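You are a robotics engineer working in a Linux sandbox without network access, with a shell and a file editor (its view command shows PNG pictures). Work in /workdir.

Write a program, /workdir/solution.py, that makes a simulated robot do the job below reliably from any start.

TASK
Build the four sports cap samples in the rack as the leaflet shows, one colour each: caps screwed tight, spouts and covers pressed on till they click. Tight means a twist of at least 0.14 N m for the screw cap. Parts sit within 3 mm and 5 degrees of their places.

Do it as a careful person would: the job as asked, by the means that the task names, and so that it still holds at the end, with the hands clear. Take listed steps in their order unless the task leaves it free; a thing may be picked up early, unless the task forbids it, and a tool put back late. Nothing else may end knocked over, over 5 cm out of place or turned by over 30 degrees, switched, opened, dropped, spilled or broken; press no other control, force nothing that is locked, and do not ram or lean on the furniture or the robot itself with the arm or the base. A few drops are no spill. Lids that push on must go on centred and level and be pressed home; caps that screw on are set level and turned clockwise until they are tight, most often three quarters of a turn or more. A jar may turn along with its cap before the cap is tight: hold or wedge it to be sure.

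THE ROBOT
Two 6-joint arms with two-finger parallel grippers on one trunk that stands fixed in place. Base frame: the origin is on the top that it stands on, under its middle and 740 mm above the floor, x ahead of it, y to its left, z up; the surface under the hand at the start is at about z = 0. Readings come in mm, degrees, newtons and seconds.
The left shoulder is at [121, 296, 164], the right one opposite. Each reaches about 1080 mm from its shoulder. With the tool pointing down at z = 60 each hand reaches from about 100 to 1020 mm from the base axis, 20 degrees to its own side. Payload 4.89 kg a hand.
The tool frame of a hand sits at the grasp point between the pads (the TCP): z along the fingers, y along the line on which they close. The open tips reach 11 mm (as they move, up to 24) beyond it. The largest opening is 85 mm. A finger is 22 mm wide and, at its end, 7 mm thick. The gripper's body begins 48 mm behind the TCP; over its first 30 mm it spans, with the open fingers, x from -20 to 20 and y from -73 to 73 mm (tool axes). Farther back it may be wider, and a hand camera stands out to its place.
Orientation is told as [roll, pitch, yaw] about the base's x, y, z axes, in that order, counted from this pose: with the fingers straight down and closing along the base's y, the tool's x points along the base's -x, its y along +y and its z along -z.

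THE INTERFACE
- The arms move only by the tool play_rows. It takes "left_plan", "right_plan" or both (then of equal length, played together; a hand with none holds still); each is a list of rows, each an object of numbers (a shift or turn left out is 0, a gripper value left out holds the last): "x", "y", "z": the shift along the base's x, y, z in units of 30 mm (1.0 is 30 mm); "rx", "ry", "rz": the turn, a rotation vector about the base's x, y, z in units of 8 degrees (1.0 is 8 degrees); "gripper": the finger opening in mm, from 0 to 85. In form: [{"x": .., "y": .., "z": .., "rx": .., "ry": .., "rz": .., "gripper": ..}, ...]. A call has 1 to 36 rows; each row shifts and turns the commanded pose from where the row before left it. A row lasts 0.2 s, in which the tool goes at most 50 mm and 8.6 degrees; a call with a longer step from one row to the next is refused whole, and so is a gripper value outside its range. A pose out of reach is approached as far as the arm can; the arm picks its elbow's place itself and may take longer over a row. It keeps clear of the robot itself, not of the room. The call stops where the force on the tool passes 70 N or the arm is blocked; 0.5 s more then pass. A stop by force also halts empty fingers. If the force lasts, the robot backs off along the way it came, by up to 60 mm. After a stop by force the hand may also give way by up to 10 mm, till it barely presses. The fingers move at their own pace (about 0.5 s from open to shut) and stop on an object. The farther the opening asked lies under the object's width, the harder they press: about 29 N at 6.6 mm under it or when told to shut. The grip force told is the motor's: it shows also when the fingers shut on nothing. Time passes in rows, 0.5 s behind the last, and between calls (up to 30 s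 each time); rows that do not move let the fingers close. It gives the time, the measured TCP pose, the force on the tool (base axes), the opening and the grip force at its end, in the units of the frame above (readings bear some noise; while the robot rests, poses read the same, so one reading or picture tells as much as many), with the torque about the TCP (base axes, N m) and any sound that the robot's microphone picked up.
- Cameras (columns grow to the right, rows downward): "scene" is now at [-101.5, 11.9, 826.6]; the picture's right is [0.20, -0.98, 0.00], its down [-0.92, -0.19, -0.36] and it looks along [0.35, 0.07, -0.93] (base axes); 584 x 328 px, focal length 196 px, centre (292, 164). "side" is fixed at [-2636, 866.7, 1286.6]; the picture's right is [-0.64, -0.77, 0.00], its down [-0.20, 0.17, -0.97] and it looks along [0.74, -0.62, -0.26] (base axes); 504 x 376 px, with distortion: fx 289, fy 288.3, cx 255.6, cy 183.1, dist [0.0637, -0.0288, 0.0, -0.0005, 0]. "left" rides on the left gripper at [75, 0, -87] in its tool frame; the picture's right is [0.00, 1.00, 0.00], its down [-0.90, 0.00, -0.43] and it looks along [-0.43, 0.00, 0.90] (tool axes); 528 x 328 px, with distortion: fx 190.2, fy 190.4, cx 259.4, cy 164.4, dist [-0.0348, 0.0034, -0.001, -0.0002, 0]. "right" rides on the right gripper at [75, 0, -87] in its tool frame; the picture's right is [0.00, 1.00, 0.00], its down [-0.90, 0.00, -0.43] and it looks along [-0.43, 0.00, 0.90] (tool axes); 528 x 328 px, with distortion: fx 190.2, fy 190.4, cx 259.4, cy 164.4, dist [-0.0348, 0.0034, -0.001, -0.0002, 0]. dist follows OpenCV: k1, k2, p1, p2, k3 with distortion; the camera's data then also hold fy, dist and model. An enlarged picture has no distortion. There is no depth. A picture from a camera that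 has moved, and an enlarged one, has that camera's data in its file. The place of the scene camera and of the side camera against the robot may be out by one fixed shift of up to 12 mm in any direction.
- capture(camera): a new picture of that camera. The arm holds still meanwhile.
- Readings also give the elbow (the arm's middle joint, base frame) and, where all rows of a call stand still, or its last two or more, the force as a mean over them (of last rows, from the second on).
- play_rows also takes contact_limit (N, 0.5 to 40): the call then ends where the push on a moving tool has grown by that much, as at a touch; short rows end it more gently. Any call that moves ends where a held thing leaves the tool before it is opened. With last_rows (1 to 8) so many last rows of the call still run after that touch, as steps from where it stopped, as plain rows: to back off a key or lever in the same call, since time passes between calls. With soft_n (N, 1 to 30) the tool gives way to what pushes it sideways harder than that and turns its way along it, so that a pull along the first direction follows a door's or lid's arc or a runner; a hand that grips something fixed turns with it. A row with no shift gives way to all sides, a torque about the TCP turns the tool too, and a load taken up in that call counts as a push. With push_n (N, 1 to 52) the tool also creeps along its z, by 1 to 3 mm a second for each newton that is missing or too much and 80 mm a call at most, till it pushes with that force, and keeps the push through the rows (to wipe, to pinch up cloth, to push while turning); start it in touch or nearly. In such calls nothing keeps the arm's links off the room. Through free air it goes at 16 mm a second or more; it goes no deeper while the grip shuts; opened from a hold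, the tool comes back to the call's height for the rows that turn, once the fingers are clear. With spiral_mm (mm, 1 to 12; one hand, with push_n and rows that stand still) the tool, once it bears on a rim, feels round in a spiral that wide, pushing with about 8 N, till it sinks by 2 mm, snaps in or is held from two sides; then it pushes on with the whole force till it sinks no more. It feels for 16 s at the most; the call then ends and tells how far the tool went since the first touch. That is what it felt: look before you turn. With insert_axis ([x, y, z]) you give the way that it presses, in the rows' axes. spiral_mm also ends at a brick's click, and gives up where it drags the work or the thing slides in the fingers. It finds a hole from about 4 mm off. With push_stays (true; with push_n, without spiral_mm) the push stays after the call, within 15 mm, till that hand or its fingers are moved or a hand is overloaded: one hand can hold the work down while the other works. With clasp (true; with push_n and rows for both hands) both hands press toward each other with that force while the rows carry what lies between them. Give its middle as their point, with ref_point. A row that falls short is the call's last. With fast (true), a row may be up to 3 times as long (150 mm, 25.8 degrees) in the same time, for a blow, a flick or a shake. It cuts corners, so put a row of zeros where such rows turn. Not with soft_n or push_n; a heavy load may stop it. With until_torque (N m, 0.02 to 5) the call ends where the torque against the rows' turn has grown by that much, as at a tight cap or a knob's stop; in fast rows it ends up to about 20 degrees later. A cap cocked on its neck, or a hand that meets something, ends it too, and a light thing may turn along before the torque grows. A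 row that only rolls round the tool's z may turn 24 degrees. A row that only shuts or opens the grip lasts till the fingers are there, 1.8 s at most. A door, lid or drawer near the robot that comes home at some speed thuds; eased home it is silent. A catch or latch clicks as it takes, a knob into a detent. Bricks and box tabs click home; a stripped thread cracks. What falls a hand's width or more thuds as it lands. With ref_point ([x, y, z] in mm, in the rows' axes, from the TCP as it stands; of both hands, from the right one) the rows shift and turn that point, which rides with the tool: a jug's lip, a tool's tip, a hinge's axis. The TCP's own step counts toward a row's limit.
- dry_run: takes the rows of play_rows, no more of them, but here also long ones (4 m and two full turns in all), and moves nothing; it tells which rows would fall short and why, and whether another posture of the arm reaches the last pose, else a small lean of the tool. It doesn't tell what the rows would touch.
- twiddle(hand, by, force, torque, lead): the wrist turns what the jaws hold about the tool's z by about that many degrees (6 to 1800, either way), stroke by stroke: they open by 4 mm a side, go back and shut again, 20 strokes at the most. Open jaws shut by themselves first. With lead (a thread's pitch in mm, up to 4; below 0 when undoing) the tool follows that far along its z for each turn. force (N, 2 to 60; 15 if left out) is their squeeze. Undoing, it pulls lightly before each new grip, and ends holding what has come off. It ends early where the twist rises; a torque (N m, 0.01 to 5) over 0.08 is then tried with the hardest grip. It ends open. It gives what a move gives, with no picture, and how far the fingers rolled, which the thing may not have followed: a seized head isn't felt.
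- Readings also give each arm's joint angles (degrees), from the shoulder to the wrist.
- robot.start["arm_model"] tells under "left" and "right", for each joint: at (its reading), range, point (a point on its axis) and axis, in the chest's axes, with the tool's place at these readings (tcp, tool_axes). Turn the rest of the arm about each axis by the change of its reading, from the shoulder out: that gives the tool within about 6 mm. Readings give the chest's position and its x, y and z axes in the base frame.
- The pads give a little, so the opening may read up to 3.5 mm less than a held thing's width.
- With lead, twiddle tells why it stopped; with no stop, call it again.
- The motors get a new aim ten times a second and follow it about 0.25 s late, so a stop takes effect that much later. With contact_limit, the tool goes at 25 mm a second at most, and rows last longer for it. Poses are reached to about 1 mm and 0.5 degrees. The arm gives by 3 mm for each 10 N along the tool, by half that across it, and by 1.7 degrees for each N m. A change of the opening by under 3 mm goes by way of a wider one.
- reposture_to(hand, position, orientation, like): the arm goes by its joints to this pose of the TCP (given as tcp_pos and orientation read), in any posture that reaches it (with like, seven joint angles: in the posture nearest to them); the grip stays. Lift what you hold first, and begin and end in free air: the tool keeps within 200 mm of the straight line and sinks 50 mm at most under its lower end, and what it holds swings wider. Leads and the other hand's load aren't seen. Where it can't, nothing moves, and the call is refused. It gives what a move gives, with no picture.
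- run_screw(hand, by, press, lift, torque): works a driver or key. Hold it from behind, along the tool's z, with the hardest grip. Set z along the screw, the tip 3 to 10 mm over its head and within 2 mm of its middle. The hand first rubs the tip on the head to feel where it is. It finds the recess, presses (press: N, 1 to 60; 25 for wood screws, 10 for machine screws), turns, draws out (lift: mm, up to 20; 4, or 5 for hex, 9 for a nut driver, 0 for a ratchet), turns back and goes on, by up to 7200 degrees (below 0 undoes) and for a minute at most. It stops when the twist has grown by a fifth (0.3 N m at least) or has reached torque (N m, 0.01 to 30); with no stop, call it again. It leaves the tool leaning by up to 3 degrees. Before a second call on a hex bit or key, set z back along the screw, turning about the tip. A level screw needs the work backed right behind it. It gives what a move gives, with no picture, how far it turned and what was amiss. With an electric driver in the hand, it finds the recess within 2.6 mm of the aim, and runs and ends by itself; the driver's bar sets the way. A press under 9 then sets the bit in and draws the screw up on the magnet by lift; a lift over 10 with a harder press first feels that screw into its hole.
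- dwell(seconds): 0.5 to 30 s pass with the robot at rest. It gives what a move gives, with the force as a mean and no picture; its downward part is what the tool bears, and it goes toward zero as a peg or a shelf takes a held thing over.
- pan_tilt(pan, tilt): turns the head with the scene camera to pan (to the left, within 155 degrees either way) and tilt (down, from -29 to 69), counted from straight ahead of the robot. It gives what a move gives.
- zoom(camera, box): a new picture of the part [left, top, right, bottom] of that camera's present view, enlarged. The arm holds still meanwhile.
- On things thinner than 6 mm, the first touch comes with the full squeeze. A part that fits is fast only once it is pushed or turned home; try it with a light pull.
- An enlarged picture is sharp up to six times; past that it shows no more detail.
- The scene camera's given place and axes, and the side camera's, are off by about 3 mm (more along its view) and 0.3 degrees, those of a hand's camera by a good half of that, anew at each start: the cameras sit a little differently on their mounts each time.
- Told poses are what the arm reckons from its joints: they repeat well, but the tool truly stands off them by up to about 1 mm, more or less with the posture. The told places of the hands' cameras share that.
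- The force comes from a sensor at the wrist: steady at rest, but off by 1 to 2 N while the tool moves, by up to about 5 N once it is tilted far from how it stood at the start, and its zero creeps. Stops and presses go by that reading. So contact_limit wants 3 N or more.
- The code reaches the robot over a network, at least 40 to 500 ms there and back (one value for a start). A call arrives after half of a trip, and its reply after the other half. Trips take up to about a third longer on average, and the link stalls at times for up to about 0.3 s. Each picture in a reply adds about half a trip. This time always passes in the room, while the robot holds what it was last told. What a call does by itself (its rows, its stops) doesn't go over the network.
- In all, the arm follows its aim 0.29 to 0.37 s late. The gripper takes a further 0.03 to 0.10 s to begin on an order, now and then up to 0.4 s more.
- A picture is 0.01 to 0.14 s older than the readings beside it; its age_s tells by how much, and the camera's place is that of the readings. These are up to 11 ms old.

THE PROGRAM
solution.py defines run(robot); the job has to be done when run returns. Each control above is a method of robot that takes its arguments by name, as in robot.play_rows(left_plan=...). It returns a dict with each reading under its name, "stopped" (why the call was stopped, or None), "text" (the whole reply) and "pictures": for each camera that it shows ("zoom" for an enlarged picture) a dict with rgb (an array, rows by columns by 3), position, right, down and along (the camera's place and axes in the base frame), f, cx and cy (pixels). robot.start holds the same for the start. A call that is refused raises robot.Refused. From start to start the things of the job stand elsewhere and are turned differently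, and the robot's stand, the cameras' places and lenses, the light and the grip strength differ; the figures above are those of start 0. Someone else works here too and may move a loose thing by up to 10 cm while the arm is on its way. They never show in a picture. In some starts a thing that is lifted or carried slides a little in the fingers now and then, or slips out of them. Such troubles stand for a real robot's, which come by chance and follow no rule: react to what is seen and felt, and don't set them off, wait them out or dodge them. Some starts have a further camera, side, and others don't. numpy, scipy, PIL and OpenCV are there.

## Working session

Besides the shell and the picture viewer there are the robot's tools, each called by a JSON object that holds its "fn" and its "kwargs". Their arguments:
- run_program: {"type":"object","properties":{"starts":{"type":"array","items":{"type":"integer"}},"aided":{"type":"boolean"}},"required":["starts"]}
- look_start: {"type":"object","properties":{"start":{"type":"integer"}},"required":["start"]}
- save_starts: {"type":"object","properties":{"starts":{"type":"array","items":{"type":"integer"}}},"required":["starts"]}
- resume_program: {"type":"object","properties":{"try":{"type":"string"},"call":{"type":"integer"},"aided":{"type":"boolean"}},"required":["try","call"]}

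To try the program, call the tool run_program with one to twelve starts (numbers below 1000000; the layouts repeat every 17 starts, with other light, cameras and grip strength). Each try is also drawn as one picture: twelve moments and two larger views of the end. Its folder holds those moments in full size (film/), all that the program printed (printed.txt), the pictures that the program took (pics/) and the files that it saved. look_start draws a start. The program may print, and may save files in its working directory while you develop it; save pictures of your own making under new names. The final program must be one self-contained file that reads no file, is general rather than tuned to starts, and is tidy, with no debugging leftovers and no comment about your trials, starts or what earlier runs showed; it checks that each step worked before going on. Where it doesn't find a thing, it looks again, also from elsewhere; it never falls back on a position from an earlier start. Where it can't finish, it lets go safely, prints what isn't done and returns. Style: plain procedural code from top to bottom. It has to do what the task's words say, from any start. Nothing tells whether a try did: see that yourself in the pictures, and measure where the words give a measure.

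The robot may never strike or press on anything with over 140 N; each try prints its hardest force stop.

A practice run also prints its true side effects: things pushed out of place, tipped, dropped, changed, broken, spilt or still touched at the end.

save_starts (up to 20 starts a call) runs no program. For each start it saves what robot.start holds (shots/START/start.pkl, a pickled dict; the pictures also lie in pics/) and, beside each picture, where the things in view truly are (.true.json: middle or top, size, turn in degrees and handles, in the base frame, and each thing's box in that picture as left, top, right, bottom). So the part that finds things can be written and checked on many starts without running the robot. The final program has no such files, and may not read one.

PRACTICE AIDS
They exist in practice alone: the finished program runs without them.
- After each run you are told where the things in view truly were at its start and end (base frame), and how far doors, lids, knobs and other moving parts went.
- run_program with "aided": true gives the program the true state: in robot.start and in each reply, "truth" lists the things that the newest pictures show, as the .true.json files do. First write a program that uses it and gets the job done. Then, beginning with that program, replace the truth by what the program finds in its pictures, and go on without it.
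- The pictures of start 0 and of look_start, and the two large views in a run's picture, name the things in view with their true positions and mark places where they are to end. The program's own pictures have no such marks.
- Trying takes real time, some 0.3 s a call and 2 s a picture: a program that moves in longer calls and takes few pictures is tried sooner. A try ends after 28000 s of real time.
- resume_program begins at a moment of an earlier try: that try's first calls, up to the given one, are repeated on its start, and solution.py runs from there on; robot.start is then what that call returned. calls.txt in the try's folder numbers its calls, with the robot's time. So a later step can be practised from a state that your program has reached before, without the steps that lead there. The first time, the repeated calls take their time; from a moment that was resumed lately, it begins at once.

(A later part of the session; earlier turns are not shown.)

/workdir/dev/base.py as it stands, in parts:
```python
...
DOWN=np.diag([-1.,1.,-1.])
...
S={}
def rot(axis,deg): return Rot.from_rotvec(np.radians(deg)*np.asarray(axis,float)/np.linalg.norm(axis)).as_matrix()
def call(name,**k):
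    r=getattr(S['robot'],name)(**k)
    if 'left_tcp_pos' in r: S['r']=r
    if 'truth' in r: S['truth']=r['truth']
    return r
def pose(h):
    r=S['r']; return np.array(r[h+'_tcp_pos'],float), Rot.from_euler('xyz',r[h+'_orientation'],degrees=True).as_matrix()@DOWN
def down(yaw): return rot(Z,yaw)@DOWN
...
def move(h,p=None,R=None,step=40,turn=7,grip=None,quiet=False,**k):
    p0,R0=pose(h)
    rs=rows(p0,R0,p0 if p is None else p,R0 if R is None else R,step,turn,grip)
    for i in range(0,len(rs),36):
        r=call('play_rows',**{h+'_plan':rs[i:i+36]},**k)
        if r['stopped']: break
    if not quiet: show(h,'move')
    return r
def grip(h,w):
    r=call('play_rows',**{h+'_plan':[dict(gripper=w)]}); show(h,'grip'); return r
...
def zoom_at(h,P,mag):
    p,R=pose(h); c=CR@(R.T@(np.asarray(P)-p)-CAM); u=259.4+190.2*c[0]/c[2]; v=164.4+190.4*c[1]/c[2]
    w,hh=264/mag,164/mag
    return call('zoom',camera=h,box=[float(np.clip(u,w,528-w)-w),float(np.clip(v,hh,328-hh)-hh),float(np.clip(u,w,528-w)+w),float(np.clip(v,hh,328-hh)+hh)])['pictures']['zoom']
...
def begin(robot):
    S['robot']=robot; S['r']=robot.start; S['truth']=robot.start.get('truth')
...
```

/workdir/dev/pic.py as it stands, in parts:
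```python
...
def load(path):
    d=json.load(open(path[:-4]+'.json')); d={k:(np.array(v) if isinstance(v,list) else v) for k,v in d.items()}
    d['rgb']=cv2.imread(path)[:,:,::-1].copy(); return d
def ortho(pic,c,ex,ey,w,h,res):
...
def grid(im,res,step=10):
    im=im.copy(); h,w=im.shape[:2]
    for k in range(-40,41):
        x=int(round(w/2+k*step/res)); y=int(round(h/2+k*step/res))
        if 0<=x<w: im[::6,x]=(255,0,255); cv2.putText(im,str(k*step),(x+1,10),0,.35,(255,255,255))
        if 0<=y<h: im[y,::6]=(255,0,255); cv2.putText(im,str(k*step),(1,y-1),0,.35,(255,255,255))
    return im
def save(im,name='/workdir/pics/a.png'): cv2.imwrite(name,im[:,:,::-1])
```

{"fn": "resume_program", "kwargs": {"try": "014_start4", "call": 70, "aided": true}}

```text
start 4: the program ran to its end; ended at 144 s after 33 calls; force stops 0; side effects: sc blue preform is still touched; sc blue cap is still touched; picture: runs/015_start4/film.png
truly, at the start (base frame, mm): sample rack middle [300.0, 0.0, 21.0], turned -90.0 degrees; preform middle [334.0, 301.0, 24.0], turned -86.0 degrees; preform middle [326.0, 402.0, 24.0], turned -86.0 degrees; preform middle [338.0, 251.0, 24.0], turned -86.0 degrees; preform middle [330.0, 352.0, 24.0], turned -86.0 degrees; screw cap middle [273.0, -390.0, 17.0], turned 83.0 degrees; spout middle [287.0, -441.0, 9.0], turned 75.0 degrees; dust cover middle [392.0, -36.0, 12.0], turned 179.0 degrees; screw cap middle [162.0, -112.0, 17.0], turned 166.0 degrees; spout middle [106.0, -230.0, 9.0], turned -82.0 degrees; screw cap middle [295.0, -269.0, 17.0], turned -122.0 degrees; dust cover middle [220.0, 59.0, 12.0], turned 144.0 degrees; screw cap middle [217.0, -201.0, 17.0], turned 47.0 degrees; spout middle [288.0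, -202.0, 9.0], turned 6.0 degrees; dust cover middle [350.0, -326.0, 12.0], turned 66.0 degrees; leaflet middle [580.0, 8.0, 133.0], turned -80.0 degrees
truly, at the end (base frame, mm): sample rack middle [300.0, 1.0, 21.0], turned -90.0 degrees; preform middle [333.0, 302.0, 23.0], turned -86.0 degrees; preform middle [301.0, 36.0, 54.0], turned 37.0 degrees; preform middle [337.0, 252.0, 23.0], turned -86.0 degrees; preform middle [330.0, 353.0, 23.0], turned -86.0 degrees; screw cap middle [273.0, -390.0, 17.0], turned 83.0 degrees; spout middle [287.0, -441.0, 9.0], turned 75.0 degrees; dust cover middle [392.0, -36.0, 12.0], turned 179.0 degrees; screw cap middle [302.0, 39.0, 102.0], turned -128.0 degrees; spout middle [106.0, -230.0, 9.0], turned -82.0 degrees; dust cover middle [204.0, -292.0, 12.0], turned 116.0 degrees; screw cap middle [295.0, -269.0, 17.0], turned -122.0 degrees; spout middle [157.0, -52.0, 9.0], turned 97.0 degrees; dust cover middle [220.0, 59.0, 12.0], turned 144.0 degrees; screw cap middle [217.0, -201.0, 17.0], turned 47.0 degrees; dust cover middle [350.0, -326.0, 12.0], turned 66.0 degrees
2.9, -7.1, 12.5] T [0.03, 0.08, 0.09] o 33.6 25.0  
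      [([300.0, 1.0, 21.0], -90.0, 0), ([301.0, 35.0, 54.0], -154.0, 4), ([303.0, 38.0, 102.0], 48.0, 4)]
turn 125.9 [301.5, 38.1, 106.0] [-0.2, 0.3, 64.4] F [-3.3, -6.3, 12.2] T [-0.08, -0.03, 0.03] o 33.6 25.3  
      [([300.0, 1.0, 21.0], -90.0, 0), ([301.0, 35.0, 54.0], -164.0, 4), ([302.0, 39.0, 102.0], 33.0, 4)]
turn 127.8 [302.4, 37.9, 106.0] [-0.2, 0.4, 48.1] F [-0.5, -6.0, 12.3] T [-0.13, 0.03, 0.01] o 33.6 24.7  
      [([300.0, 1.0, 21.0], -90.0, 0), ([301.0, 35.0, 54.0], -178.0, 4), ([304.0, 38.0, 102.0], 16.0, 4)]
turn 129.6 [302.2, 37.5, 105.8] [-0.2, 0.2, 32.2] F [-2.8, -7.5, 12.5] T [-0.15, -0.06, 0.03] o 33.6 24.7  
      [([300.0, 1.0, 21.0], -90.0, 0), ([301.0, 35.0, 54.0], 166.0, 4), ([303.0, 38.0, 102.0], 1.0, 4)]
turn 131.4 [302.7, 37.6, 105.6] [-0.8, 0.2, 16.3] F [-0.2, -7.9, 12.4] T [-0.38, -0.16, 0.02] o 33.6 25.2  
      [([300.0, 1.0, 21.0], -90.0, 0), ([302.0, 35.0, 54.0], 150.0, 4), ([304.0, 38.0, 102.0], -15.0, 4)]
turn 133.2 [302.0, 37.0, 105.6] [-0.8, 0.2, 0.4] F [-2.2, -9.7, 13.4] T [-0.33, 0.02, 0.04] o 33.6 25.7  
      [([300.0, 1.0, 21.0], -90.0, 0), ([301.0, 35.0, 54.0], 135.0, 3), ([303.0, 37.0, 102.0], -31.0, 3)]
turn 135.0 [302.4, 36.7, 105.5] [-0.8, 0.2, -15.8] F [-1.1, -9.2, 13.1] T [-0.47, 0.01, 0.02] o 34.0 25.7  
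      [([300.0, 1.0, 21.0], -90.0, 0), ([301.0, 35.0, 54.0], 118.0, 3), ([303.0, 37.0, 102.0], -47.0, 3)]
turn 136.8 [301.6, 37.1, 105.2] [-0.5, 0.3, -31.7] F [-3.3, -9.1, 15.3] T [-0.33, 0.2, 0.03] o 34.0 25.6  
      [([300.0, 1.0, 21.0], -90.0, 0), ([301.0, 35.0, 54.0], 102.0, 3), ([302.0, 37.0, 102.0], -63.0, 3)]
turn 138.6 [301.5, 37.5, 105.1] [-0.5, 0.1, -47.6] F [-2.9, -6.5, 13.1] T [-0.16, 0.17, 0.0] o 34.0 25.9  
      [([300.0, 1.0, 21.0], -90.0, 0), ([301.0, 35.0, 54.0], 86.0, 4), ([302.0, 38.0, 102.0], -80.0, 3)]
turn 140.4 [301.3, 37.7, 104.7] [-0.5, 0.3, -63.8] F [-4.7, -6.5, 15.4] T [-0.15, 0.3, 0.0] o 34.0 25.2  
      [([300.0, 1.0, 21.0], -90.0, 0), ([301.0, 35.0, 54.0], 69.0, 4), ([302.0, 38.0, 102.0], -96.0, 4)]
turn 142.3 [301.5, 38.0, 104.6] [-0.4, 0.1, -79.7] F [-4.5, -6.7, 13.0] T [0.02, 0.15, -0.01] o 33.6 24.7  
      [([300.0, 1.0, 21.0], -90.0, 0), ([301.0, 36.0, 54.0], 53.0, 4), ([302.0, 39.0, 102.0], -112.0, 4)]
turn 144.1 [301.3, 38.0, 104.3] [-0.3, 0.1, -95.7] F [-5.1, -7.1, 13.3] T [0.04, 0.27, 0.01] o 33.6 24.2  
      [([300.0, 1.0, 21.0], -90.0, 0), ([301.0, 36.0, 54.0], 37.0, 4), ([302.0, 39.0, 102.0], -128.0, 4)]
```

```bash
cd /workdir
cat > dev/e8.py <<'E'
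def run(robot):
    begin(robot)
    move('left',[350,150,330],down(0),grip=34,quiet=True)
    move('right',[350,-300,330],down(0),quiet=True)
    R=rot(Z,90)@rot([0,1,0],-64.5)@DOWN
    R=rot([1,0,0],65)@rot(Z,-90)@DOWN
    R=rot([1,0,0],64.5)@rot(Z,90)@DOWN
    move('right',[350,-300,400],down(90))
    move('right',[350,-250,410],R)
    zoom_at('right',[350,150,420],2.5)
    move('left',[350,150,330],down(90),quiet=True)
    zoom_at('right',[350,150,420],2.5)
    grip('left',85)
    zoom_at('right',[350,150,420],2.5)
    zoom_at('right',[350,150,520],1.3)
    move('left',[350,150,330],down(-90),quiet=True)
    grip('left',23)
    zoom_at('right',[350,150,420],2.5)
E
cat dev/base.py dev/e8.py > solution.py
```

```text
(no output)
```

{"fn": "run_program", "kwargs": {"starts": [4]}}

```text
start 4: the program ran to its end; ended at 22 s after 13 calls; force stops 0; side effects: none; picture: runs/016_start4/film.png
truly, at the start (base frame, mm): sample rack middle [300.0, 0.0, 21.0], turned -90.0 degrees; preform middle [334.0, 301.0, 24.0], turned -86.0 degrees; preform middle [326.0, 402.0, 24.0], turned -86.0 degrees; preform middle [338.0, 251.0, 24.0], turned -86.0 degrees; preform middle [330.0, 352.0, 24.0], turned -86.0 degrees; screw cap middle [273.0, -390.0, 17.0], turned 83.0 degrees; spout middle [287.0, -441.0, 9.0], turned 75.0 degrees; dust cover middle [392.0, -36.0, 12.0], turned 179.0 degrees; screw cap middle [162.0, -112.0, 17.0], turned 166.0 degrees; spout middle [106.0, -230.0, 9.0], turned -82.0 degrees; screw cap middle [295.0, -269.0, 17.0], turned -122.0 degrees; dust cover middle [220.0, 59.0, 12.0], turned 144.0 degrees; screw cap middle [217.0, -201.0, 17.0], turned 47.0 degrees; spout middle [288.0, -202.0, 9.0], turned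 6.0 degrees; dust cover middle [350.0, -326.0, 12.0], turned 66.0 degrees; leaflet middle [580.0, 8.0, 133.0], turned -80.0 degrees
truly, at the end (base frame, mm): sample rack middle [300.0, 0.0, 21.0], turned -90.0 degrees; preform middle [334.0, 301.0, 24.0], turned -86.0 degrees; preform middle [326.0, 402.0, 24.0], turned -86.0 degrees; preform middle [338.0, 251.0, 24.0], turned -86.0 degrees; preform middle [330.0, 352.0, 24.0], turned -86.0 degrees; dust cover middle [392.0, -36.0, 12.0], turned 179.0 degrees; screw cap middle [162.0, -112.0, 17.0], turned 166.0 degrees; spout middle [106.0, -230.0, 9.0], turned -82.0 degrees; screw cap middle [295.0, -269.0, 17.0], turned -122.0 degrees; dust cover middle [220.0, 59.0, 12.0], turned 144.0 degrees; screw cap middle [217.0, -201.0, 17.0], turned 47.0 degrees; dust cover middle [350.0, -326.0, 12.0], turned 66.0 degrees; leaflet middle [580.0, 8.0, 133.0], turned -80.0 degrees; preform cradle middle [333.0, 326.0, 12.0], turned -86.0 degrees
move 7.1 [350.7, -299.8, 400.5] [0.0, -0.2, 89.7] F [-0.2, -0.1, -0.4] T [0.02, -0.02, 0.0] o 85.1 0.0  
move 9.8 [350.3, -250.7, 410.0] [0.0, -64.4, 90.2] F [0.0, 0.2, 0.8] T [-0.07, -0.01, 0.01] o 85.1 0.1  
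grip 14.9 [350.0, 149.7, 329.8] [0.1, 0.1, 89.9] F [-0.2, 0.3, 0.1] T [-0.05, -0.03, -0.02] o 85.1 0.0  
grip 22.3 [349.9, 149.5, 329.8] [-0.1, 0.0, -89.9] F [-0.6, -0.3, 0.6] T [0.05, -0.09, 0.0] o 23.2 0.0
```

```bash
cd /workdir; python3 -c "
import sys,glob;sys.path.insert(0,'dev')
from pic import *
d=sorted(glob.glob('runs/*'))[-1]
fs=sorted(glob.glob(d+'/pics/*zoom.png'))
out=[]
for f in fs[:3]+fs[4:]:
    p=load(f); print(p['position'],p['along'])
    im=ortho(p,[350,150,430],[1,0,0],[0,0,-1],240,300,.5)
    im=(255*(im/255.)**.55).astype('uint8')
    out.append(grid(im,.5,20))
save(np.hstack(out))
"
```

```text
[ 350.4 -362.1  380.2] [-0.0047  1.     -0.0014]
[ 350.2 -362.1  380.3] [-0.0038  1.     -0.0021]
[ 350.2 -362.1  380.3] [-0.0038  1.     -0.0021]
[ 350.2 -362.1  380.2] [-0.0038  1.     -0.0021]
```

View /workdir/pics/a.png

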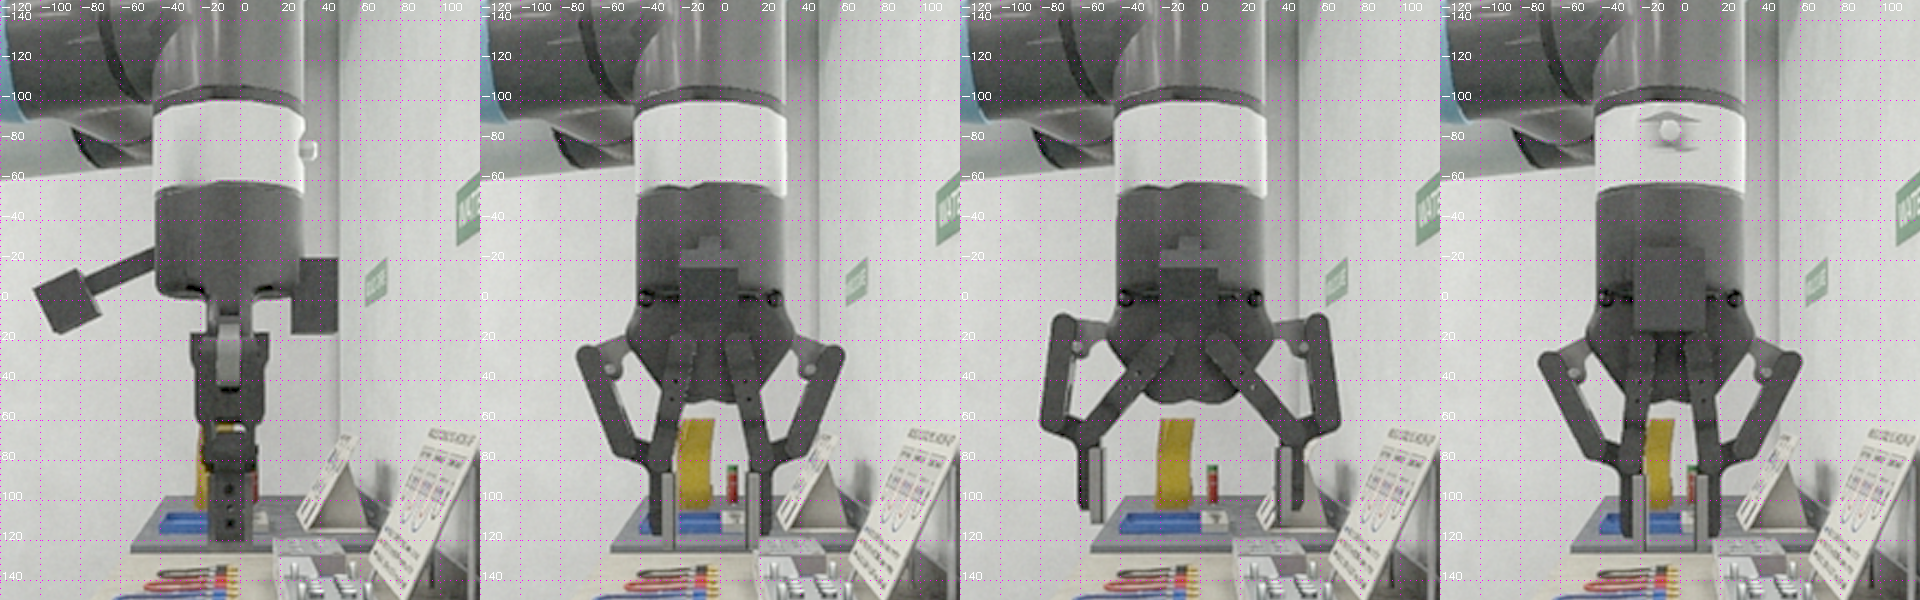

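```bash
cd /workdir
cat > dev/kin.py <<'E'
SIDE={'left':-1.,'right':1.}
LO=np.array([-170,-95,2,-66,-170,-175.]); HI=np.array([170,112,164,273,170,175.])
def fk(h,q):
    a=np.radians(np.atleast_2d(q)).T
    o=np.zeros_like(a[0]); M=np.array([1,SIDE[h],1.])
    u=np.stack([np.cos(a[0]),np.sin(a[0]),o],1); v=np.stack([-np.sin(a[0]),np.cos(a[0]),o],1)
    d=lambda t: np.sin(t)[:,None]*u+np.cos(t)[:,None]*Z
    B=np.array([60,-420,164.])+0*u
    f=dict(B=B,u=u,v=v,up=d(a[1]),fo=d(a[1]+a[2]))
    f['S']=B+138*v; f['Ea']=f['S']+425*f['up']; f['Eb']=f['Ea']-131*v
    f['W1']=f['Eb']+392*f['fo']; f['W2']=f['W1']+127*v
    ph=a[1]+a[2]-a[3]+np.pi/2; w=f['w']=d(ph); f['W3']=f['W2']+100*w
    z=f['z']=d(ph+np.pi/2)*np.sin(a[4])[:,None]+v*np.cos(a[4])[:,None]
    f['x']=-w*np.cos(a[5])[:,None]-np.cross(z,w)*np.sin(a[5])[:,None]
    f['p']=f['W3']+242*z
    f={k:x*M for k,x in f.items()}
    f['R']=np.stack([f['x'],np.cross(f['z'],f['x']),f['z']],2)
    return f
def ik(h,p,R,flip):
    M=np.array([1,SIDE[h],1.]); R=np.asarray(R).reshape(-1,3,3)
    z=R[:,:,2]*M; x=R[:,:,0]*M; W3=np.atleast_2d(p)*M-242*z-np.array([60,-420,164.])
    with np.errstate(invalid='ignore'):
        a0=np.arctan2(W3[:,1],W3[:,0])-np.arcsin(134/np.hypot(W3[:,0],W3[:,1])); o=0*a0
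        u=np.stack([np.cos(a0),np.sin(a0),o],1); v=np.stack([-np.sin(a0),np.cos(a0),o],1)
        a4=flip*np.arccos(np.clip((z*v).sum(1),-1,1))
        w=np.cross((z-v*np.cos(a4)[:,None])/np.sin(a4)[:,None],v)
        W2=W3-100*w; r=(W2*u).sum(1); e=W2[:,2]
        a2=np.arccos((r*r+e*e-425**2-392**2)/(2*425*392))
        a1=np.arctan2(r,e)-np.arctan2(392*np.sin(a2),425+392*np.cos(a2))
        a3=a1+a2+np.pi/2-np.arctan2((w*u).sum(1),w[:,2])
        a5=np.arctan2(-(np.cross(z,w)*x).sum(1),-(w*x).sum(1))
        q=np.degrees(np.stack([a0,a1,a2,a3,a4,a5],1)); mid=(LO+HI)/2
        return (q-mid+180)%360-180+mid
def joints(h): return np.delete(np.array(S['r'][h+'_joint angles'],float),2)
E
cat > dev/e9.py <<'E'
import re
def run(robot):
    begin(robot)
    rng=np.random.default_rng(0); out=[]
    move('left',[350,650,400],down(0),quiet=True)
    h='right'
    for P,R in (([400,-250,200],down(0)),([400,-150,150],rot(Z,60)@rot([0,1,0],-50)@DOWN),([330,-50,200],down(90)),([330,-50,200],rot(Z,100)@rot([0,1,0],-70)@DOWN),([300,-100,200],down(90)),([300,-100,200],down(0)),([350,-200,200],rot([0,1,0],50)@DOWN)):
        move(h,P,R)
        p0,R0=pose(h); q0=joints(h); f=fk(h,q0); print(q0,ik(h,p0,R0,1),f['p']-p0,np.abs(f['R']-R0).max())
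        for i in range(70):
            T=np.array([rng.uniform(-50,300),rng.uniform(-450,100),rng.uniform(20,250)]); w=rng.normal(size=3)*[15,15,30]
            d=(T-p0)/36/30
            r=call('dry_run',right_plan=[dict(zip(('x','y','z','rx','ry','rz'),map(float,np.r_[d,w/36/8])))]*36)
            out.append(dict(p0=p0.tolist(),R0=R0.tolist(),T=T.tolist(),w=w.tolist(),text=r['text'],left=joints('left').tolist()))
    json.dump(out,open('dry.json','w'))
E
cat dev/base.py dev/kin.py dev/e9.py > solution.py
```

```text
(no output)
```

{"fn": "run_program", "kwargs": {"starts": [4], "aided": true}}

```text
start 4: the program ran to its end; ended at 65 s after 498 calls; force stops 0; side effects: none; picture: runs/017_start4/film.png
truly, at the start (base frame, mm): sample rack middle [300.0, 0.0, 21.0], turned -90.0 degrees; preform middle [334.0, 301.0, 24.0], turned -86.0 degrees; preform middle [326.0, 402.0, 24.0], turned -86.0 degrees; preform middle [338.0, 251.0, 24.0], turned -86.0 degrees; preform middle [330.0, 352.0, 24.0], turned -86.0 degrees; screw cap middle [273.0, -390.0, 17.0], turned 83.0 degrees; spout middle [287.0, -441.0, 9.0], turned 75.0 degrees; dust cover middle [392.0, -36.0, 12.0], turned 179.0 degrees; screw cap middle [162.0, -112.0, 17.0], turned 166.0 degrees; spout middle [106.0, -230.0, 9.0], turned -82.0 degrees; screw cap middle [295.0, -269.0, 17.0], turned -122.0 degrees; dust cover middle [220.0, 59.0, 12.0], turned 144.0 degrees; screw cap middle [217.0, -201.0, 17.0], turned 47.0 degrees; spout middle [288.0, -202.0, 9.0], turned 6.0 degrees; dust cover middle [350.0, -326.0, 12.0], turned 66.0 degrees; leaflet middle [580.0, 8.0, 133.0], turned -80.0 degrees
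truly, at the end (base frame, mm): sample rack middle [300.0, 0.0, 21.0], turned -90.0 degrees; preform middle [334.0, 301.0, 24.0], turned -86.0 degrees; preform middle [326.0, 402.0, 24.0], turned -86.0 degrees; preform middle [338.0, 251.0, 24.0], turned -86.0 degrees; preform middle [330.0, 352.0, 24.0], turned -86.0 degrees; screw cap middle [273.0, -390.0, 17.0], turned 83.0 degrees; spout middle [287.0, -441.0, 9.0], turned 75.0 degrees; dust cover middle [392.0, -36.0, 12.0], turned 179.0 degrees; screw cap middle [162.0, -112.0, 17.0], turned 166.0 degrees; spout middle [106.0, -230.0, 9.0], turned -82.0 degrees; dust cover middle [204.0, -292.0, 12.0], turned 116.0 degrees; screw cap middle [295.0, -269.0, 17.0], turned -122.0 degrees; spout middle [157.0, -52.0, 9.0], turned 97.0 degrees; dust cover middle [220.0, 59.0, 12.0], turned 144.0 degrees; screw cap middle [217.0, -201.0, 17.0], turned 47.0 degrees; spout middle [288.0, -202.0, 9.0], turned 6.0 degrees
move 6.4 [399.2, -249.9, 199.8] [-0.2, 0.0, 0.2] F [-0.1, -0.2, 0.3] T [0.04, -0.03, 0.0] o 85.1 0.1  
[  6.1 -15.5 125.1 109.6  90.2   6. ] [[  6.08909861 -15.53393096 125.15631386 109.60186216  90.19894447
    5.88913423]] [[0.34654027 0.10054513 0.24740162]] 0.0017459456336606767
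move 15.8 [400.9, -150.4, 150.7] [0.1, -50.0, 60.0] F [0.5, -0.3, 0.2] T [0.05, 0.04, 0.11] o 85.1 0.0  
[ -6.  -11.3 155.5 170.   45.5 -55.3] [[ -5.94419891 -11.29577026 155.51856345 170.01775984  45.55510069
  -55.30173277]] [[ 0.31418768 -0.17059022  0.2463529 ]] 0.0008465494061367096
move 23.9 [329.8, -49.6, 200.1] [0.2, 0.0, 89.6] F [0.3, -0.6, -0.5] T [0.1, 0.03, -0.01] o 85.1 0.0  
[ 36.9  -3.4 115.2 111.7  89.9 -52.7] [[ 36.86055409  -3.38762823 115.23562183 111.68881526  89.87891203
  -52.73961411]] [[0.02283563 0.28293619 0.40193967]] 0.001046925707350589
move 32.8 [330.2, -49.5, 199.7] [-1.0, -69.9, 100.7] F [0.5, 0.6, 0.1] T [0.01, 0.02, 0.09] o 85.1 0.0  
[   2.3   -9.   142.2  113.9   21.3 -110.9] [[   2.29130036   -9.03408206  142.14425198  113.85303335   21.34435327
  -110.92610768]] [[-0.25873135  0.10106209 -0.29287943]] 0.001213653266060044
move 41.6 [300.6, -100.0, 200.3] [0.4, -0.2, 89.9] F [0.2, 0.2, -0.6] T [-0.03, 0.02, 0.0] o 85.1 0.0  
[ 33.2 -12.2 122.6 110.1  89.6 -56.7] [[ 33.25877237 -12.1910233  122.60533569 110.19018499  89.61300255
  -56.64268269]] [[ 0.00351227 -0.3937555  -0.0528693 ]] 0.0012286848246511693
move 50.9 [300.8, -100.0, 200.1] [-0.2, 0.3, -0.1] F [-0.2, -0.8, -0.3] T [0.1, -0.04, -0.01] o 85.1 0.0  
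[ 33.5 -12.1 122.5 110.1  90.   33.6] [[ 33.49084266 -11.99992417 122.45421988 110.09374163  90.00062584
   33.59032103]] [[-0.33608845 -0.14694655  0.29735397]] 0.000875820286410544
move 59.0 [348.9, -200.2, 200.1] [0.1, 49.9, 0.1] F [0.2, 0.7, -1.0] T [-0.03, 0.12, 0.02] o 85.1 0.0  
[ 10.   10.6 101.9  63.   82.4   6.4] [[ 10.0058763   10.54164194 101.93263389  63.01010975  82.339172
    6.41946838]] [[ 0.25119456 -0.2478856  -0.1907842 ]] 0.0010463530384400947
```

```bash
cd /workdir; d=$(ls -d runs/* | tail -1); ls $d; python3 -c "
import json,re,collections
o=json.load(open('$d/dry.json'))
for x in o[::60]: print(x['text'][:400])
print(collections.Counter(re.sub(r'[-\d.]+','#',(re.search(r'\(row \d+: ([^;]*);',x['text']) or [0,x['text']])[1]) for x in o))"
```

```text
calls.txt
dry.json
film
film.png
pics
printed.txt
solution.py
right hand would fall short: row 24, 25, 26, 27, 28, 29, 30, 31, 32, 33, 34, 35, 36 (row 24: the arm would meet the robot's body; short by 6.0 mm and 0.0 degrees; no clear posture reaches the last pose from here; it does with the tool turned by [-25.0, 17.0, -3.0] degrees about the base axes)
right hand would fall short: row 16, 17, 18, 19, 20, 21, 22, 23, 24, 25, 26, 27, 28, 29, 30, 31, 32, 33, 34, 35, 36 (row 16: the arm would meet the robot's body; short by 5.0 mm and 0.0 degrees; no clear posture reaches the last pose from here)
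every row is in reach
right hand would fall short: row 20, 21, 22, 23, 24, 25, 26, 27, 28, 29, 30, 31, 32, 33, 34, 35, 36 (row 20: the arm would meet the robot's body; short by 5.0 mm and 0.0 degrees; no clear posture reaches the last pose from here)
right hand would fall short: row 15, 16, 17, 18, 19, 20, 21, 22, 23, 24, 25, 26, 27, 28, 29, 30, 31, 32, 33, 34, 35, 36 (row 15: the arm would meet the robot's body; short by 5.0 mm and 0.0 degrees; no clear posture reaches the last pose from here; it does with the tool turned by [-12.0, -12.0, -25.0] degrees about the base axes)
right hand would fall short: row 25, 26, 27, 28, 29, 30, 31, 32, 33, 34, 35, 36 (row 25: the arm would meet the robot's body; short by 6.0 mm and 1.0 degrees; no clear posture reaches the last pose from here)
every row is in reach
every row is in reach
right hand would fall short: row 23, 24, 25, 26, 27, 28, 29, 30, 31, 32, 33, 34, 35, 36 (row 23: the arm would meet the robot's body; short by 4.0 mm and 1.0 degrees; no clear posture reaches the last pose from here)
Counter({"the arm would meet the robot's body": 258, 'every row is in reach': 221, 'joint # at its end (# is at the shoulder)': 9, 'the arm would meet the other arm': 2})
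```

```bash
cd /workdir; cat > dev/fit1.py <<'E'
exec(open('dev/base.py').read()); exec(open('dev/kin.py').read())
import re,collections
o=json.load(open('runs/017_start4/dry.json'))
free=[];edge=[]
for x in o:
    p0=np.array(x['p0']);R0=np.array(x['R0']);T=np.array(x['T']);w=np.array(x['w'])
    m=re.search(r'\(row (\d+): ([^;]*); short by ([\d.]+)',x['text'])
    end=1 if not m else max(0,int(m[1])/36-float(m[3])/np.linalg.norm(T-p0))
    t=np.linspace(0,end,12)
    q=ik('right',p0+t[:,None]*(T-p0),Rot.from_rotvec(np.radians(w)*t[:,None]).as_matrix()@R0,1)
    if np.isnan(q).any(): continue
    free+=list(q[:-1])
    if m and 'body' in m[2]: edge.append(q[-1])
    if m and 'other' in m[2]: print('other',q[-1],x['left'])
    if m and 'joint' in m[2]: print(m[2],q[-1].round(0))
free=np.array(free);edge=np.array(edge)
def caps(q):
    f=fk('right',q); v=f['v']; R=f['R']; T=lambda *a: f['p']+R@np.array(a,float); O=0*v
    return dict(base=(f['B']-164*Z,f['B']-80*Z,75),sh=(f['B']-100*Z,f['B']+20*Z,60),shj=(f['S']-100*v,f['S']+20*v,60),ua=(f['S'],f['S']+400*f['up'],50),
      el=(f['Eb']+20*v,f['Eb']+140*v,55),fa=(f['Eb']+10*f['fo'],f['Eb']+390*f['fo'],38),w1=(f['W1']-20*v,f['W1']+120*v,40),w2=(f['W2']-10*f['w'],f['W2']+110*f['w'],40),
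      w3=(f['W3']-20*f['z'],f['W3']+60*f['z'],40),body=(T(0,0,-170),T(0,0,-110),38),cam=(T(81,0,-100),T(81,0,-100),18),kn=(T(0,-64,-88),T(0,64,-88),10),kn2=(T(0,-64,-37),T(0,64,-37),10),tip=(T(0,-48,5),T(0,48,5),10),
      mast0=(O+[0,0,0],O+[0,0,100],50),mast1=(O+[-30,0,150],O+[70,0,150],25),mast2=(O+[0,0,150],O+[-130,0,800],22))
def sd(a,b):
    t=np.linspace(0,1,40)[None,:,None]; P=a[0][:,None]+t*(a[1]-a[0])[:,None]; d=(b[1]-b[0])[:,None]
    s=np.clip(((P-b[0][:,None])*d).sum(2)/((d*d).sum(2)+1e-9),0,1)
    return np.linalg.norm(P-b[0][:,None]-s[...,None]*d,axis=2).min(1)-a[2]-b[2]
A=['w1','w2','w3','body','cam','kn','kn2','tip','fa','el','ua']; Bn=['base','sh','shj','ua','mast0','mast1','mast2','fa']
pairs=[(a,b) for a in A for b in Bn if not (a in('fa','el','ua') and 'mast' not in b) and (a,b) not in(('w1','fa'),('w2','fa'),('w3','fa'),('w1','ua'))]
if __name__=='__main__':
  cf=caps(free);ce=caps(edge)
  DF=np.array([sd(cf[a],cf[b]) for a,b in pairs]);DE=np.array([sd(ce[a],ce[b]) for a,b in pairs])
  k=DE.argmin(0)
  for i,pq in enumerate(pairs):
    if (k==i).any(): print(pq,(k==i).sum(),'edge',np.percentile(DE[i,k==i],[0,10,50,90,100]).round(0),'free min',DF[i].min().round(0))
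E
python3 dev/fit1.py
```

```text
joint 6 at its end (1 is at the shoulder) [ -44.  -65.  144.   83.   74. -176.]
other [ 66.20923931   8.81210812 100.89831325  99.50266565 100.94617209
 -10.20899357] [-59.6, -19.1, 97.8, 78.8, 90.0, -59.5]
joint 6 at its end (1 is at the shoulder) [ -24.    3.  124.   56.   61. -177.]
joint 6 at its end (1 is at the shoulder) [  16.   17.  134.   82.   45. -178.]
joint 6 at its end (1 is at the shoulder) [ -51.   20.  135.   74.   68. -178.]
joint 6 at its end (1 is at the shoulder) [ -29.  -28.  149.   46.   34. -176.]
joint 6 at its end (1 is at the shoulder) [ -33.  -13.  140.   52.   51. -177.]
joint 6 at its end (1 is at the shoulder) [  -5.    2.  139.   63.   42. -177.]
joint 4 at its end (1 is at the shoulder) [ 32.  48. 154. 274.  40.  -3.]
joint 6 at its end (1 is at the shoulder) [ -29.    9.  144.   84.   56. -176.]
other [67.22291617 19.5098519  89.9141888  83.31119692 84.89830797 82.12520871] [-59.6, -19.1, 97.8, 78.8, 90.0, -59.5]
('w1', 'sh') 54 edge [33. 36. 38. 39. 40.] free min -34.0
('w2', 'ua') 27 edge [35. 36. 38. 41. 42.] free min -49.0
('w2', 'mast2') 4 edge [-26. -25. -22. -14. -11.] free min -5.0
('w3', 'mast2') 1 edge [-22. -22. -22. -22. -22.] free min -0.0
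('body', 'shj') 1 edge [42. 42. 42. 42. 42.] free min 34.0
('body', 'mast1') 3 edge [-22. -22. -21. -18. -17.] free min -12.0
('cam', 'shj') 33 edge [ 5. 12. 22. 25. 26.] free min 30.0
('cam', 'mast2') 4 edge [-17. -14.  -8.  -3.  -1.] free min -6.0
('kn', 'shj') 22 edge [-3.  2. 14. 31. 34.] free min 12.0
('kn', 'mast1') 2 edge [-11. -11. -11. -10. -10.] free min -15.0
('kn', 'mast2') 1 edge [-16. -16. -16. -16. -16.] free min 4.0
('kn2', 'shj') 26 edge [ 8. 23. 27. 30. 33.] free min 24.0
('kn2', 'mast0') 4 edge [-22. -22. -19. -15. -13.] free min -3.0
('kn2', 'mast1') 7 edge [-29. -28. -17. -12. -11.] free min -35.0
('kn2', 'mast2') 3 edge [-15. -14. -13.  -9.  -8.] free min 2.0
('tip', 'base') 1 edge [14. 14. 14. 14. 14.] free min 38.0
('tip', 'shj') 47 edge [ 4. 11. 23. 28. 33.] free min 19.0
('tip', 'mast0') 11 edge [-48. -47. -25.  -6.  18.] free min -14.0
('tip', 'mast1') 3 edge [-33. -28.  -9.   4.   7.] free min -34.0
('tip', 'mast2') 2 edge [-16. -16. -16. -15. -15.] free min 12.0
('el', 'mast2') 2 edge [-22. -20. -11.  -2.   1.] free min 50.0
```

```bash
cd /workdir; cat > dev/fit2.py <<'E'
src=open('dev/fit1.py').read().replace("if __name__=='__main__'","if 0").replace("print(","(")
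exec(src)
cf=caps(free);ce=caps(edge)
np.set_printoptions(suppress=True,linewidth=150)
for a,b in (('w1','sh'),('w2','ua'),('w2','sh'),('w3','ua'),('w3','shj'),('w2','shj'),('body','ua'),('body','shj'),('cam','shj'),('cam','ua'),('kn','shj'),('kn','ua'),('w1','shj'),('cam','fa'),('body','fa'),('kn','fa')):
    d=sd(cf[a],cf[b]); i=np.argsort(d)
    print(a,b,d[i[:14]].round(0), free[i[0]].round(0))
# edge points that own-arm pairs don't explain
P=[p for p in pairs if 'mast' not in p[1]]
DE=np.array([sd(ce[a],ce[b]) for a,b in P]).min(0)
f=fk('right',edge[DE>42])
for i in range(len(f['p'])): print(f['p'][i].round(0),f['W3'][i].round(0),f['W1'][i].round(0),f['R'][i][:,1].round(1),f['Ea'][i].round(0))
E
python3 dev/fit2.py | head -40
python3 - <<'E'
from PIL import Image
ims=[Image.open('/workdir/shots/15/pics/000_scene.png').crop((130,60,330,300)).resize((600,720),Image.LANCZOS),Image.open('/workdir/shots/7/pics/000_scene.png').crop((180,100,380,328)).resize((600,684),Image.LANCZOS),Image.open('/workdir/runs/005_start4/pics/015_right.png').resize((792,492))]
W=Image.new('RGB',(2000,720))
for i,im in enumerate(ims): W.paste(im,(600*i,0))
W.save('/workdir/pics/a.png')
E
```

```text
w1 sh [-34. -26. -16. -16. -11.  -4.  -3.   7.  13.  20.  35.  36.  38.  38.] [ -6.  54. 171. 271.  15. -30.]
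w2 ua [-49. -28. -22. -19. -14.  -9.  -6.   5.  10.  18.  31.  32.  34.  38.] [ -6.  54. 171. 271.  15. -30.]
w2 sh [46. 49. 54. 55. 57. 59. 60. 66. 69. 74. 83. 84. 85. 86.] [ -6.  54. 171. 271.  15. -30.]
w3 ua [-47.  -4.  14.  26.  34.  39.  43.  47.  53.  55.  56.  57.  57.  58.] [ -6.  54. 171. 271.  15. -30.]
w3 shj [40. 41. 41. 43. 52. 59. 60. 60. 60. 61. 61. 62. 68. 68.] [ -6.  54. 171. 271.  15. -30.]
w2 shj [-32. -32. -25. -23. -17. -11.  -8.   3.  10.  18.  34.  35.  39.  40.] [ -6.  54. 171. 271.  15. -30.]
body ua [ 2. 36. 55. 56. 59. 63. 66. 68. 68. 70. 71. 71. 71. 72.] [ -6.  54. 171. 271.  15. -30.]
body shj [34. 36. 39. 43. 46. 47. 50. 50. 50. 51. 51. 51. 52. 53.] [ -16.  -29.  155.   66.   32. -161.]
cam shj [30. 31. 31. 32. 33. 34. 34. 36. 36. 37. 37. 37. 38. 38.] [ -28.  -48.  151.   46.   30. -151.]
cam ua [41. 43. 47. 49. 49. 49. 50. 51. 51. 52. 52. 52. 52. 52.] [ 79. -40. 155. 111. 110.  39.]
kn shj [12. 16. 19. 19. 21. 22. 23. 24. 24. 25. 27. 27. 28. 28.] [ -16.  -29.  155.   66.   32. -161.]
kn ua [40. 41. 42. 43. 45. 45. 46. 46. 46. 46. 47. 48. 49. 49.] [ -16.  -29.  155.   66.   32. -161.]
w1 shj [-29. -25. -16. -15.  -8.  -1.   1.  13.  20.  28.  43.  45.  49.  50.] [ -6.  54. 171. 271.  15. -30.]
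cam fa [51. 57. 57. 58. 58. 62. 63. 63. 63. 65. 65. 66. 67. 67.] [ 63. -14. 132. 134. 127. -17.]
body fa [66. 68. 71. 73. 73. 75. 75. 76. 76. 76. 77. 77. 77. 77.] [ 58.   0. 144. 156. 129.  75.]
kn fa [71. 77. 84. 85. 88. 91. 92. 93. 94. 94. 94. 95. 95. 96.] [ 58.   0. 144. 156. 129.  75.]
[ 48. -34. 201.] [ 38.  29. 434.] [137. -97. 459.] [-0.3  0.9 -0.3] [ -83. -422.  587.]
[ 43.  51. 222.] [-16. 106. 450.] [100.  -6. 471.] [ 0.6  0.8 -0. ] [ -72. -363.  587.]
[ 12. -70. 166.] [-20. -91. 404.] [  89. -211.  393.] [-0.1  1.   0.1] [-100. -536.  565.]
[103.  40.  36.] [ 76.  34. 276.] [ 163. -102.  270.] [0.8 0.6 0.1] [ -40. -287.  579.]
[ 28. -77.  61.] [ 146. -105.  271.] [ 182. -261.  295.] [ 0.3  0.9 -0.1] [ -87. -382.  584.]
[ 46. -23. 137.] [ 17.  69. 359.] [124. -47. 395.] [ 0.8  0.6 -0.2] [ -69. -358.  587.]
[  8. -12. 115.] [148.  -2. 312.] [ 212. -146.  350.] [ 0.1  1.  -0.1] [ -58. -348.  589.]
[ 15.  46. 179.] [ 53. 101. 411.] [152. -23. 437.] [ 0.1  1.  -0.2] [ -63. -343.  587.]
[ -2. -74. 155.] [  43. -136.  384.] [ 117. -279.  368.] [-0.2  0.9  0.3] [-149. -544.  539.]
[ 40. -92. 111.] [ 42. -25. 343.] [ 135. -155.  370.] [-0.5  0.9 -0.2] [ -87. -429.  586.]
[74. 23. 78.] [115. -25. 312.] [ 181. -172.  302.] [-0.1  1.   0.2] [ -58. -348.  589.]
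[ 82. -33.  94.] [ 86.   7. 332.] [ 168. -132.  348.] [-0.9  0.5 -0.1] [ -69. -370.  589.]
[121.  34. 209.] [ -7.  15. 413.] [ 103. -102.  395.] [-0.8  0.2 -0.5] [ -79. -418.  589.]
[  21. -106.   70.] [-38. -61. 301.] [  79. -172.  317.] [-0.9 -0.3 -0.2] [ -81. -441.  588.]
[ 48.  -1. 181.] [ 72. -59. 415.] [ 149. -200.  397.] [-0.9 -0.5 -0. ] [-112. -468.  574.]
[103.  10.  38.] [154. -15. 273.] [ 209. -167.  275.] [-0.9  0.3  0.2] [ -29. -302.  586.]
[90. 10. 86.] [ 74.  57. 323.] [164. -76. 340.] [-0.9 -0.4  0. ] [ -55. -326.  586.]
[ 51. -19.  78.] [ 80. -70. 313.] [ 151. -215.  299.] [-0.8 -0.6 -0. ] [ -82. -397.  587.]
[ 50. -65.  40.] [ 34. -52. 281.] [ 126. -185.  284.] [-0.3 -1.   0. ] [ -72. -381.  589.]
[ 70.  62. 106.] [124. -87. 288.] [ 179. -232.  243.] [-1.  -0.3  0. ] [ -34. -313.  587.]
[283. -25. 184.] [ 274. -257.  253.] [ 204. -394.  203.] [-1.   0.  -0.1] [ 100. -275.  585.]
[ 81.  25. 105.] [ 64.  45. 346.] [156. -88. 351.] [-1.  -0.1 -0.1] [ -62. -348.  588.]
[76. 10. 93.] [ 58. -97. 309.] [ 137. -232.  265.] [-0.1  0.9  0.4] [ -73. -380.  589.]
[ 82. -14. 107.] [ 68. -56. 345.] [ 147. -196.  327.] [-1.   0.2 -0. ] [ -89. -417.  585.]
```

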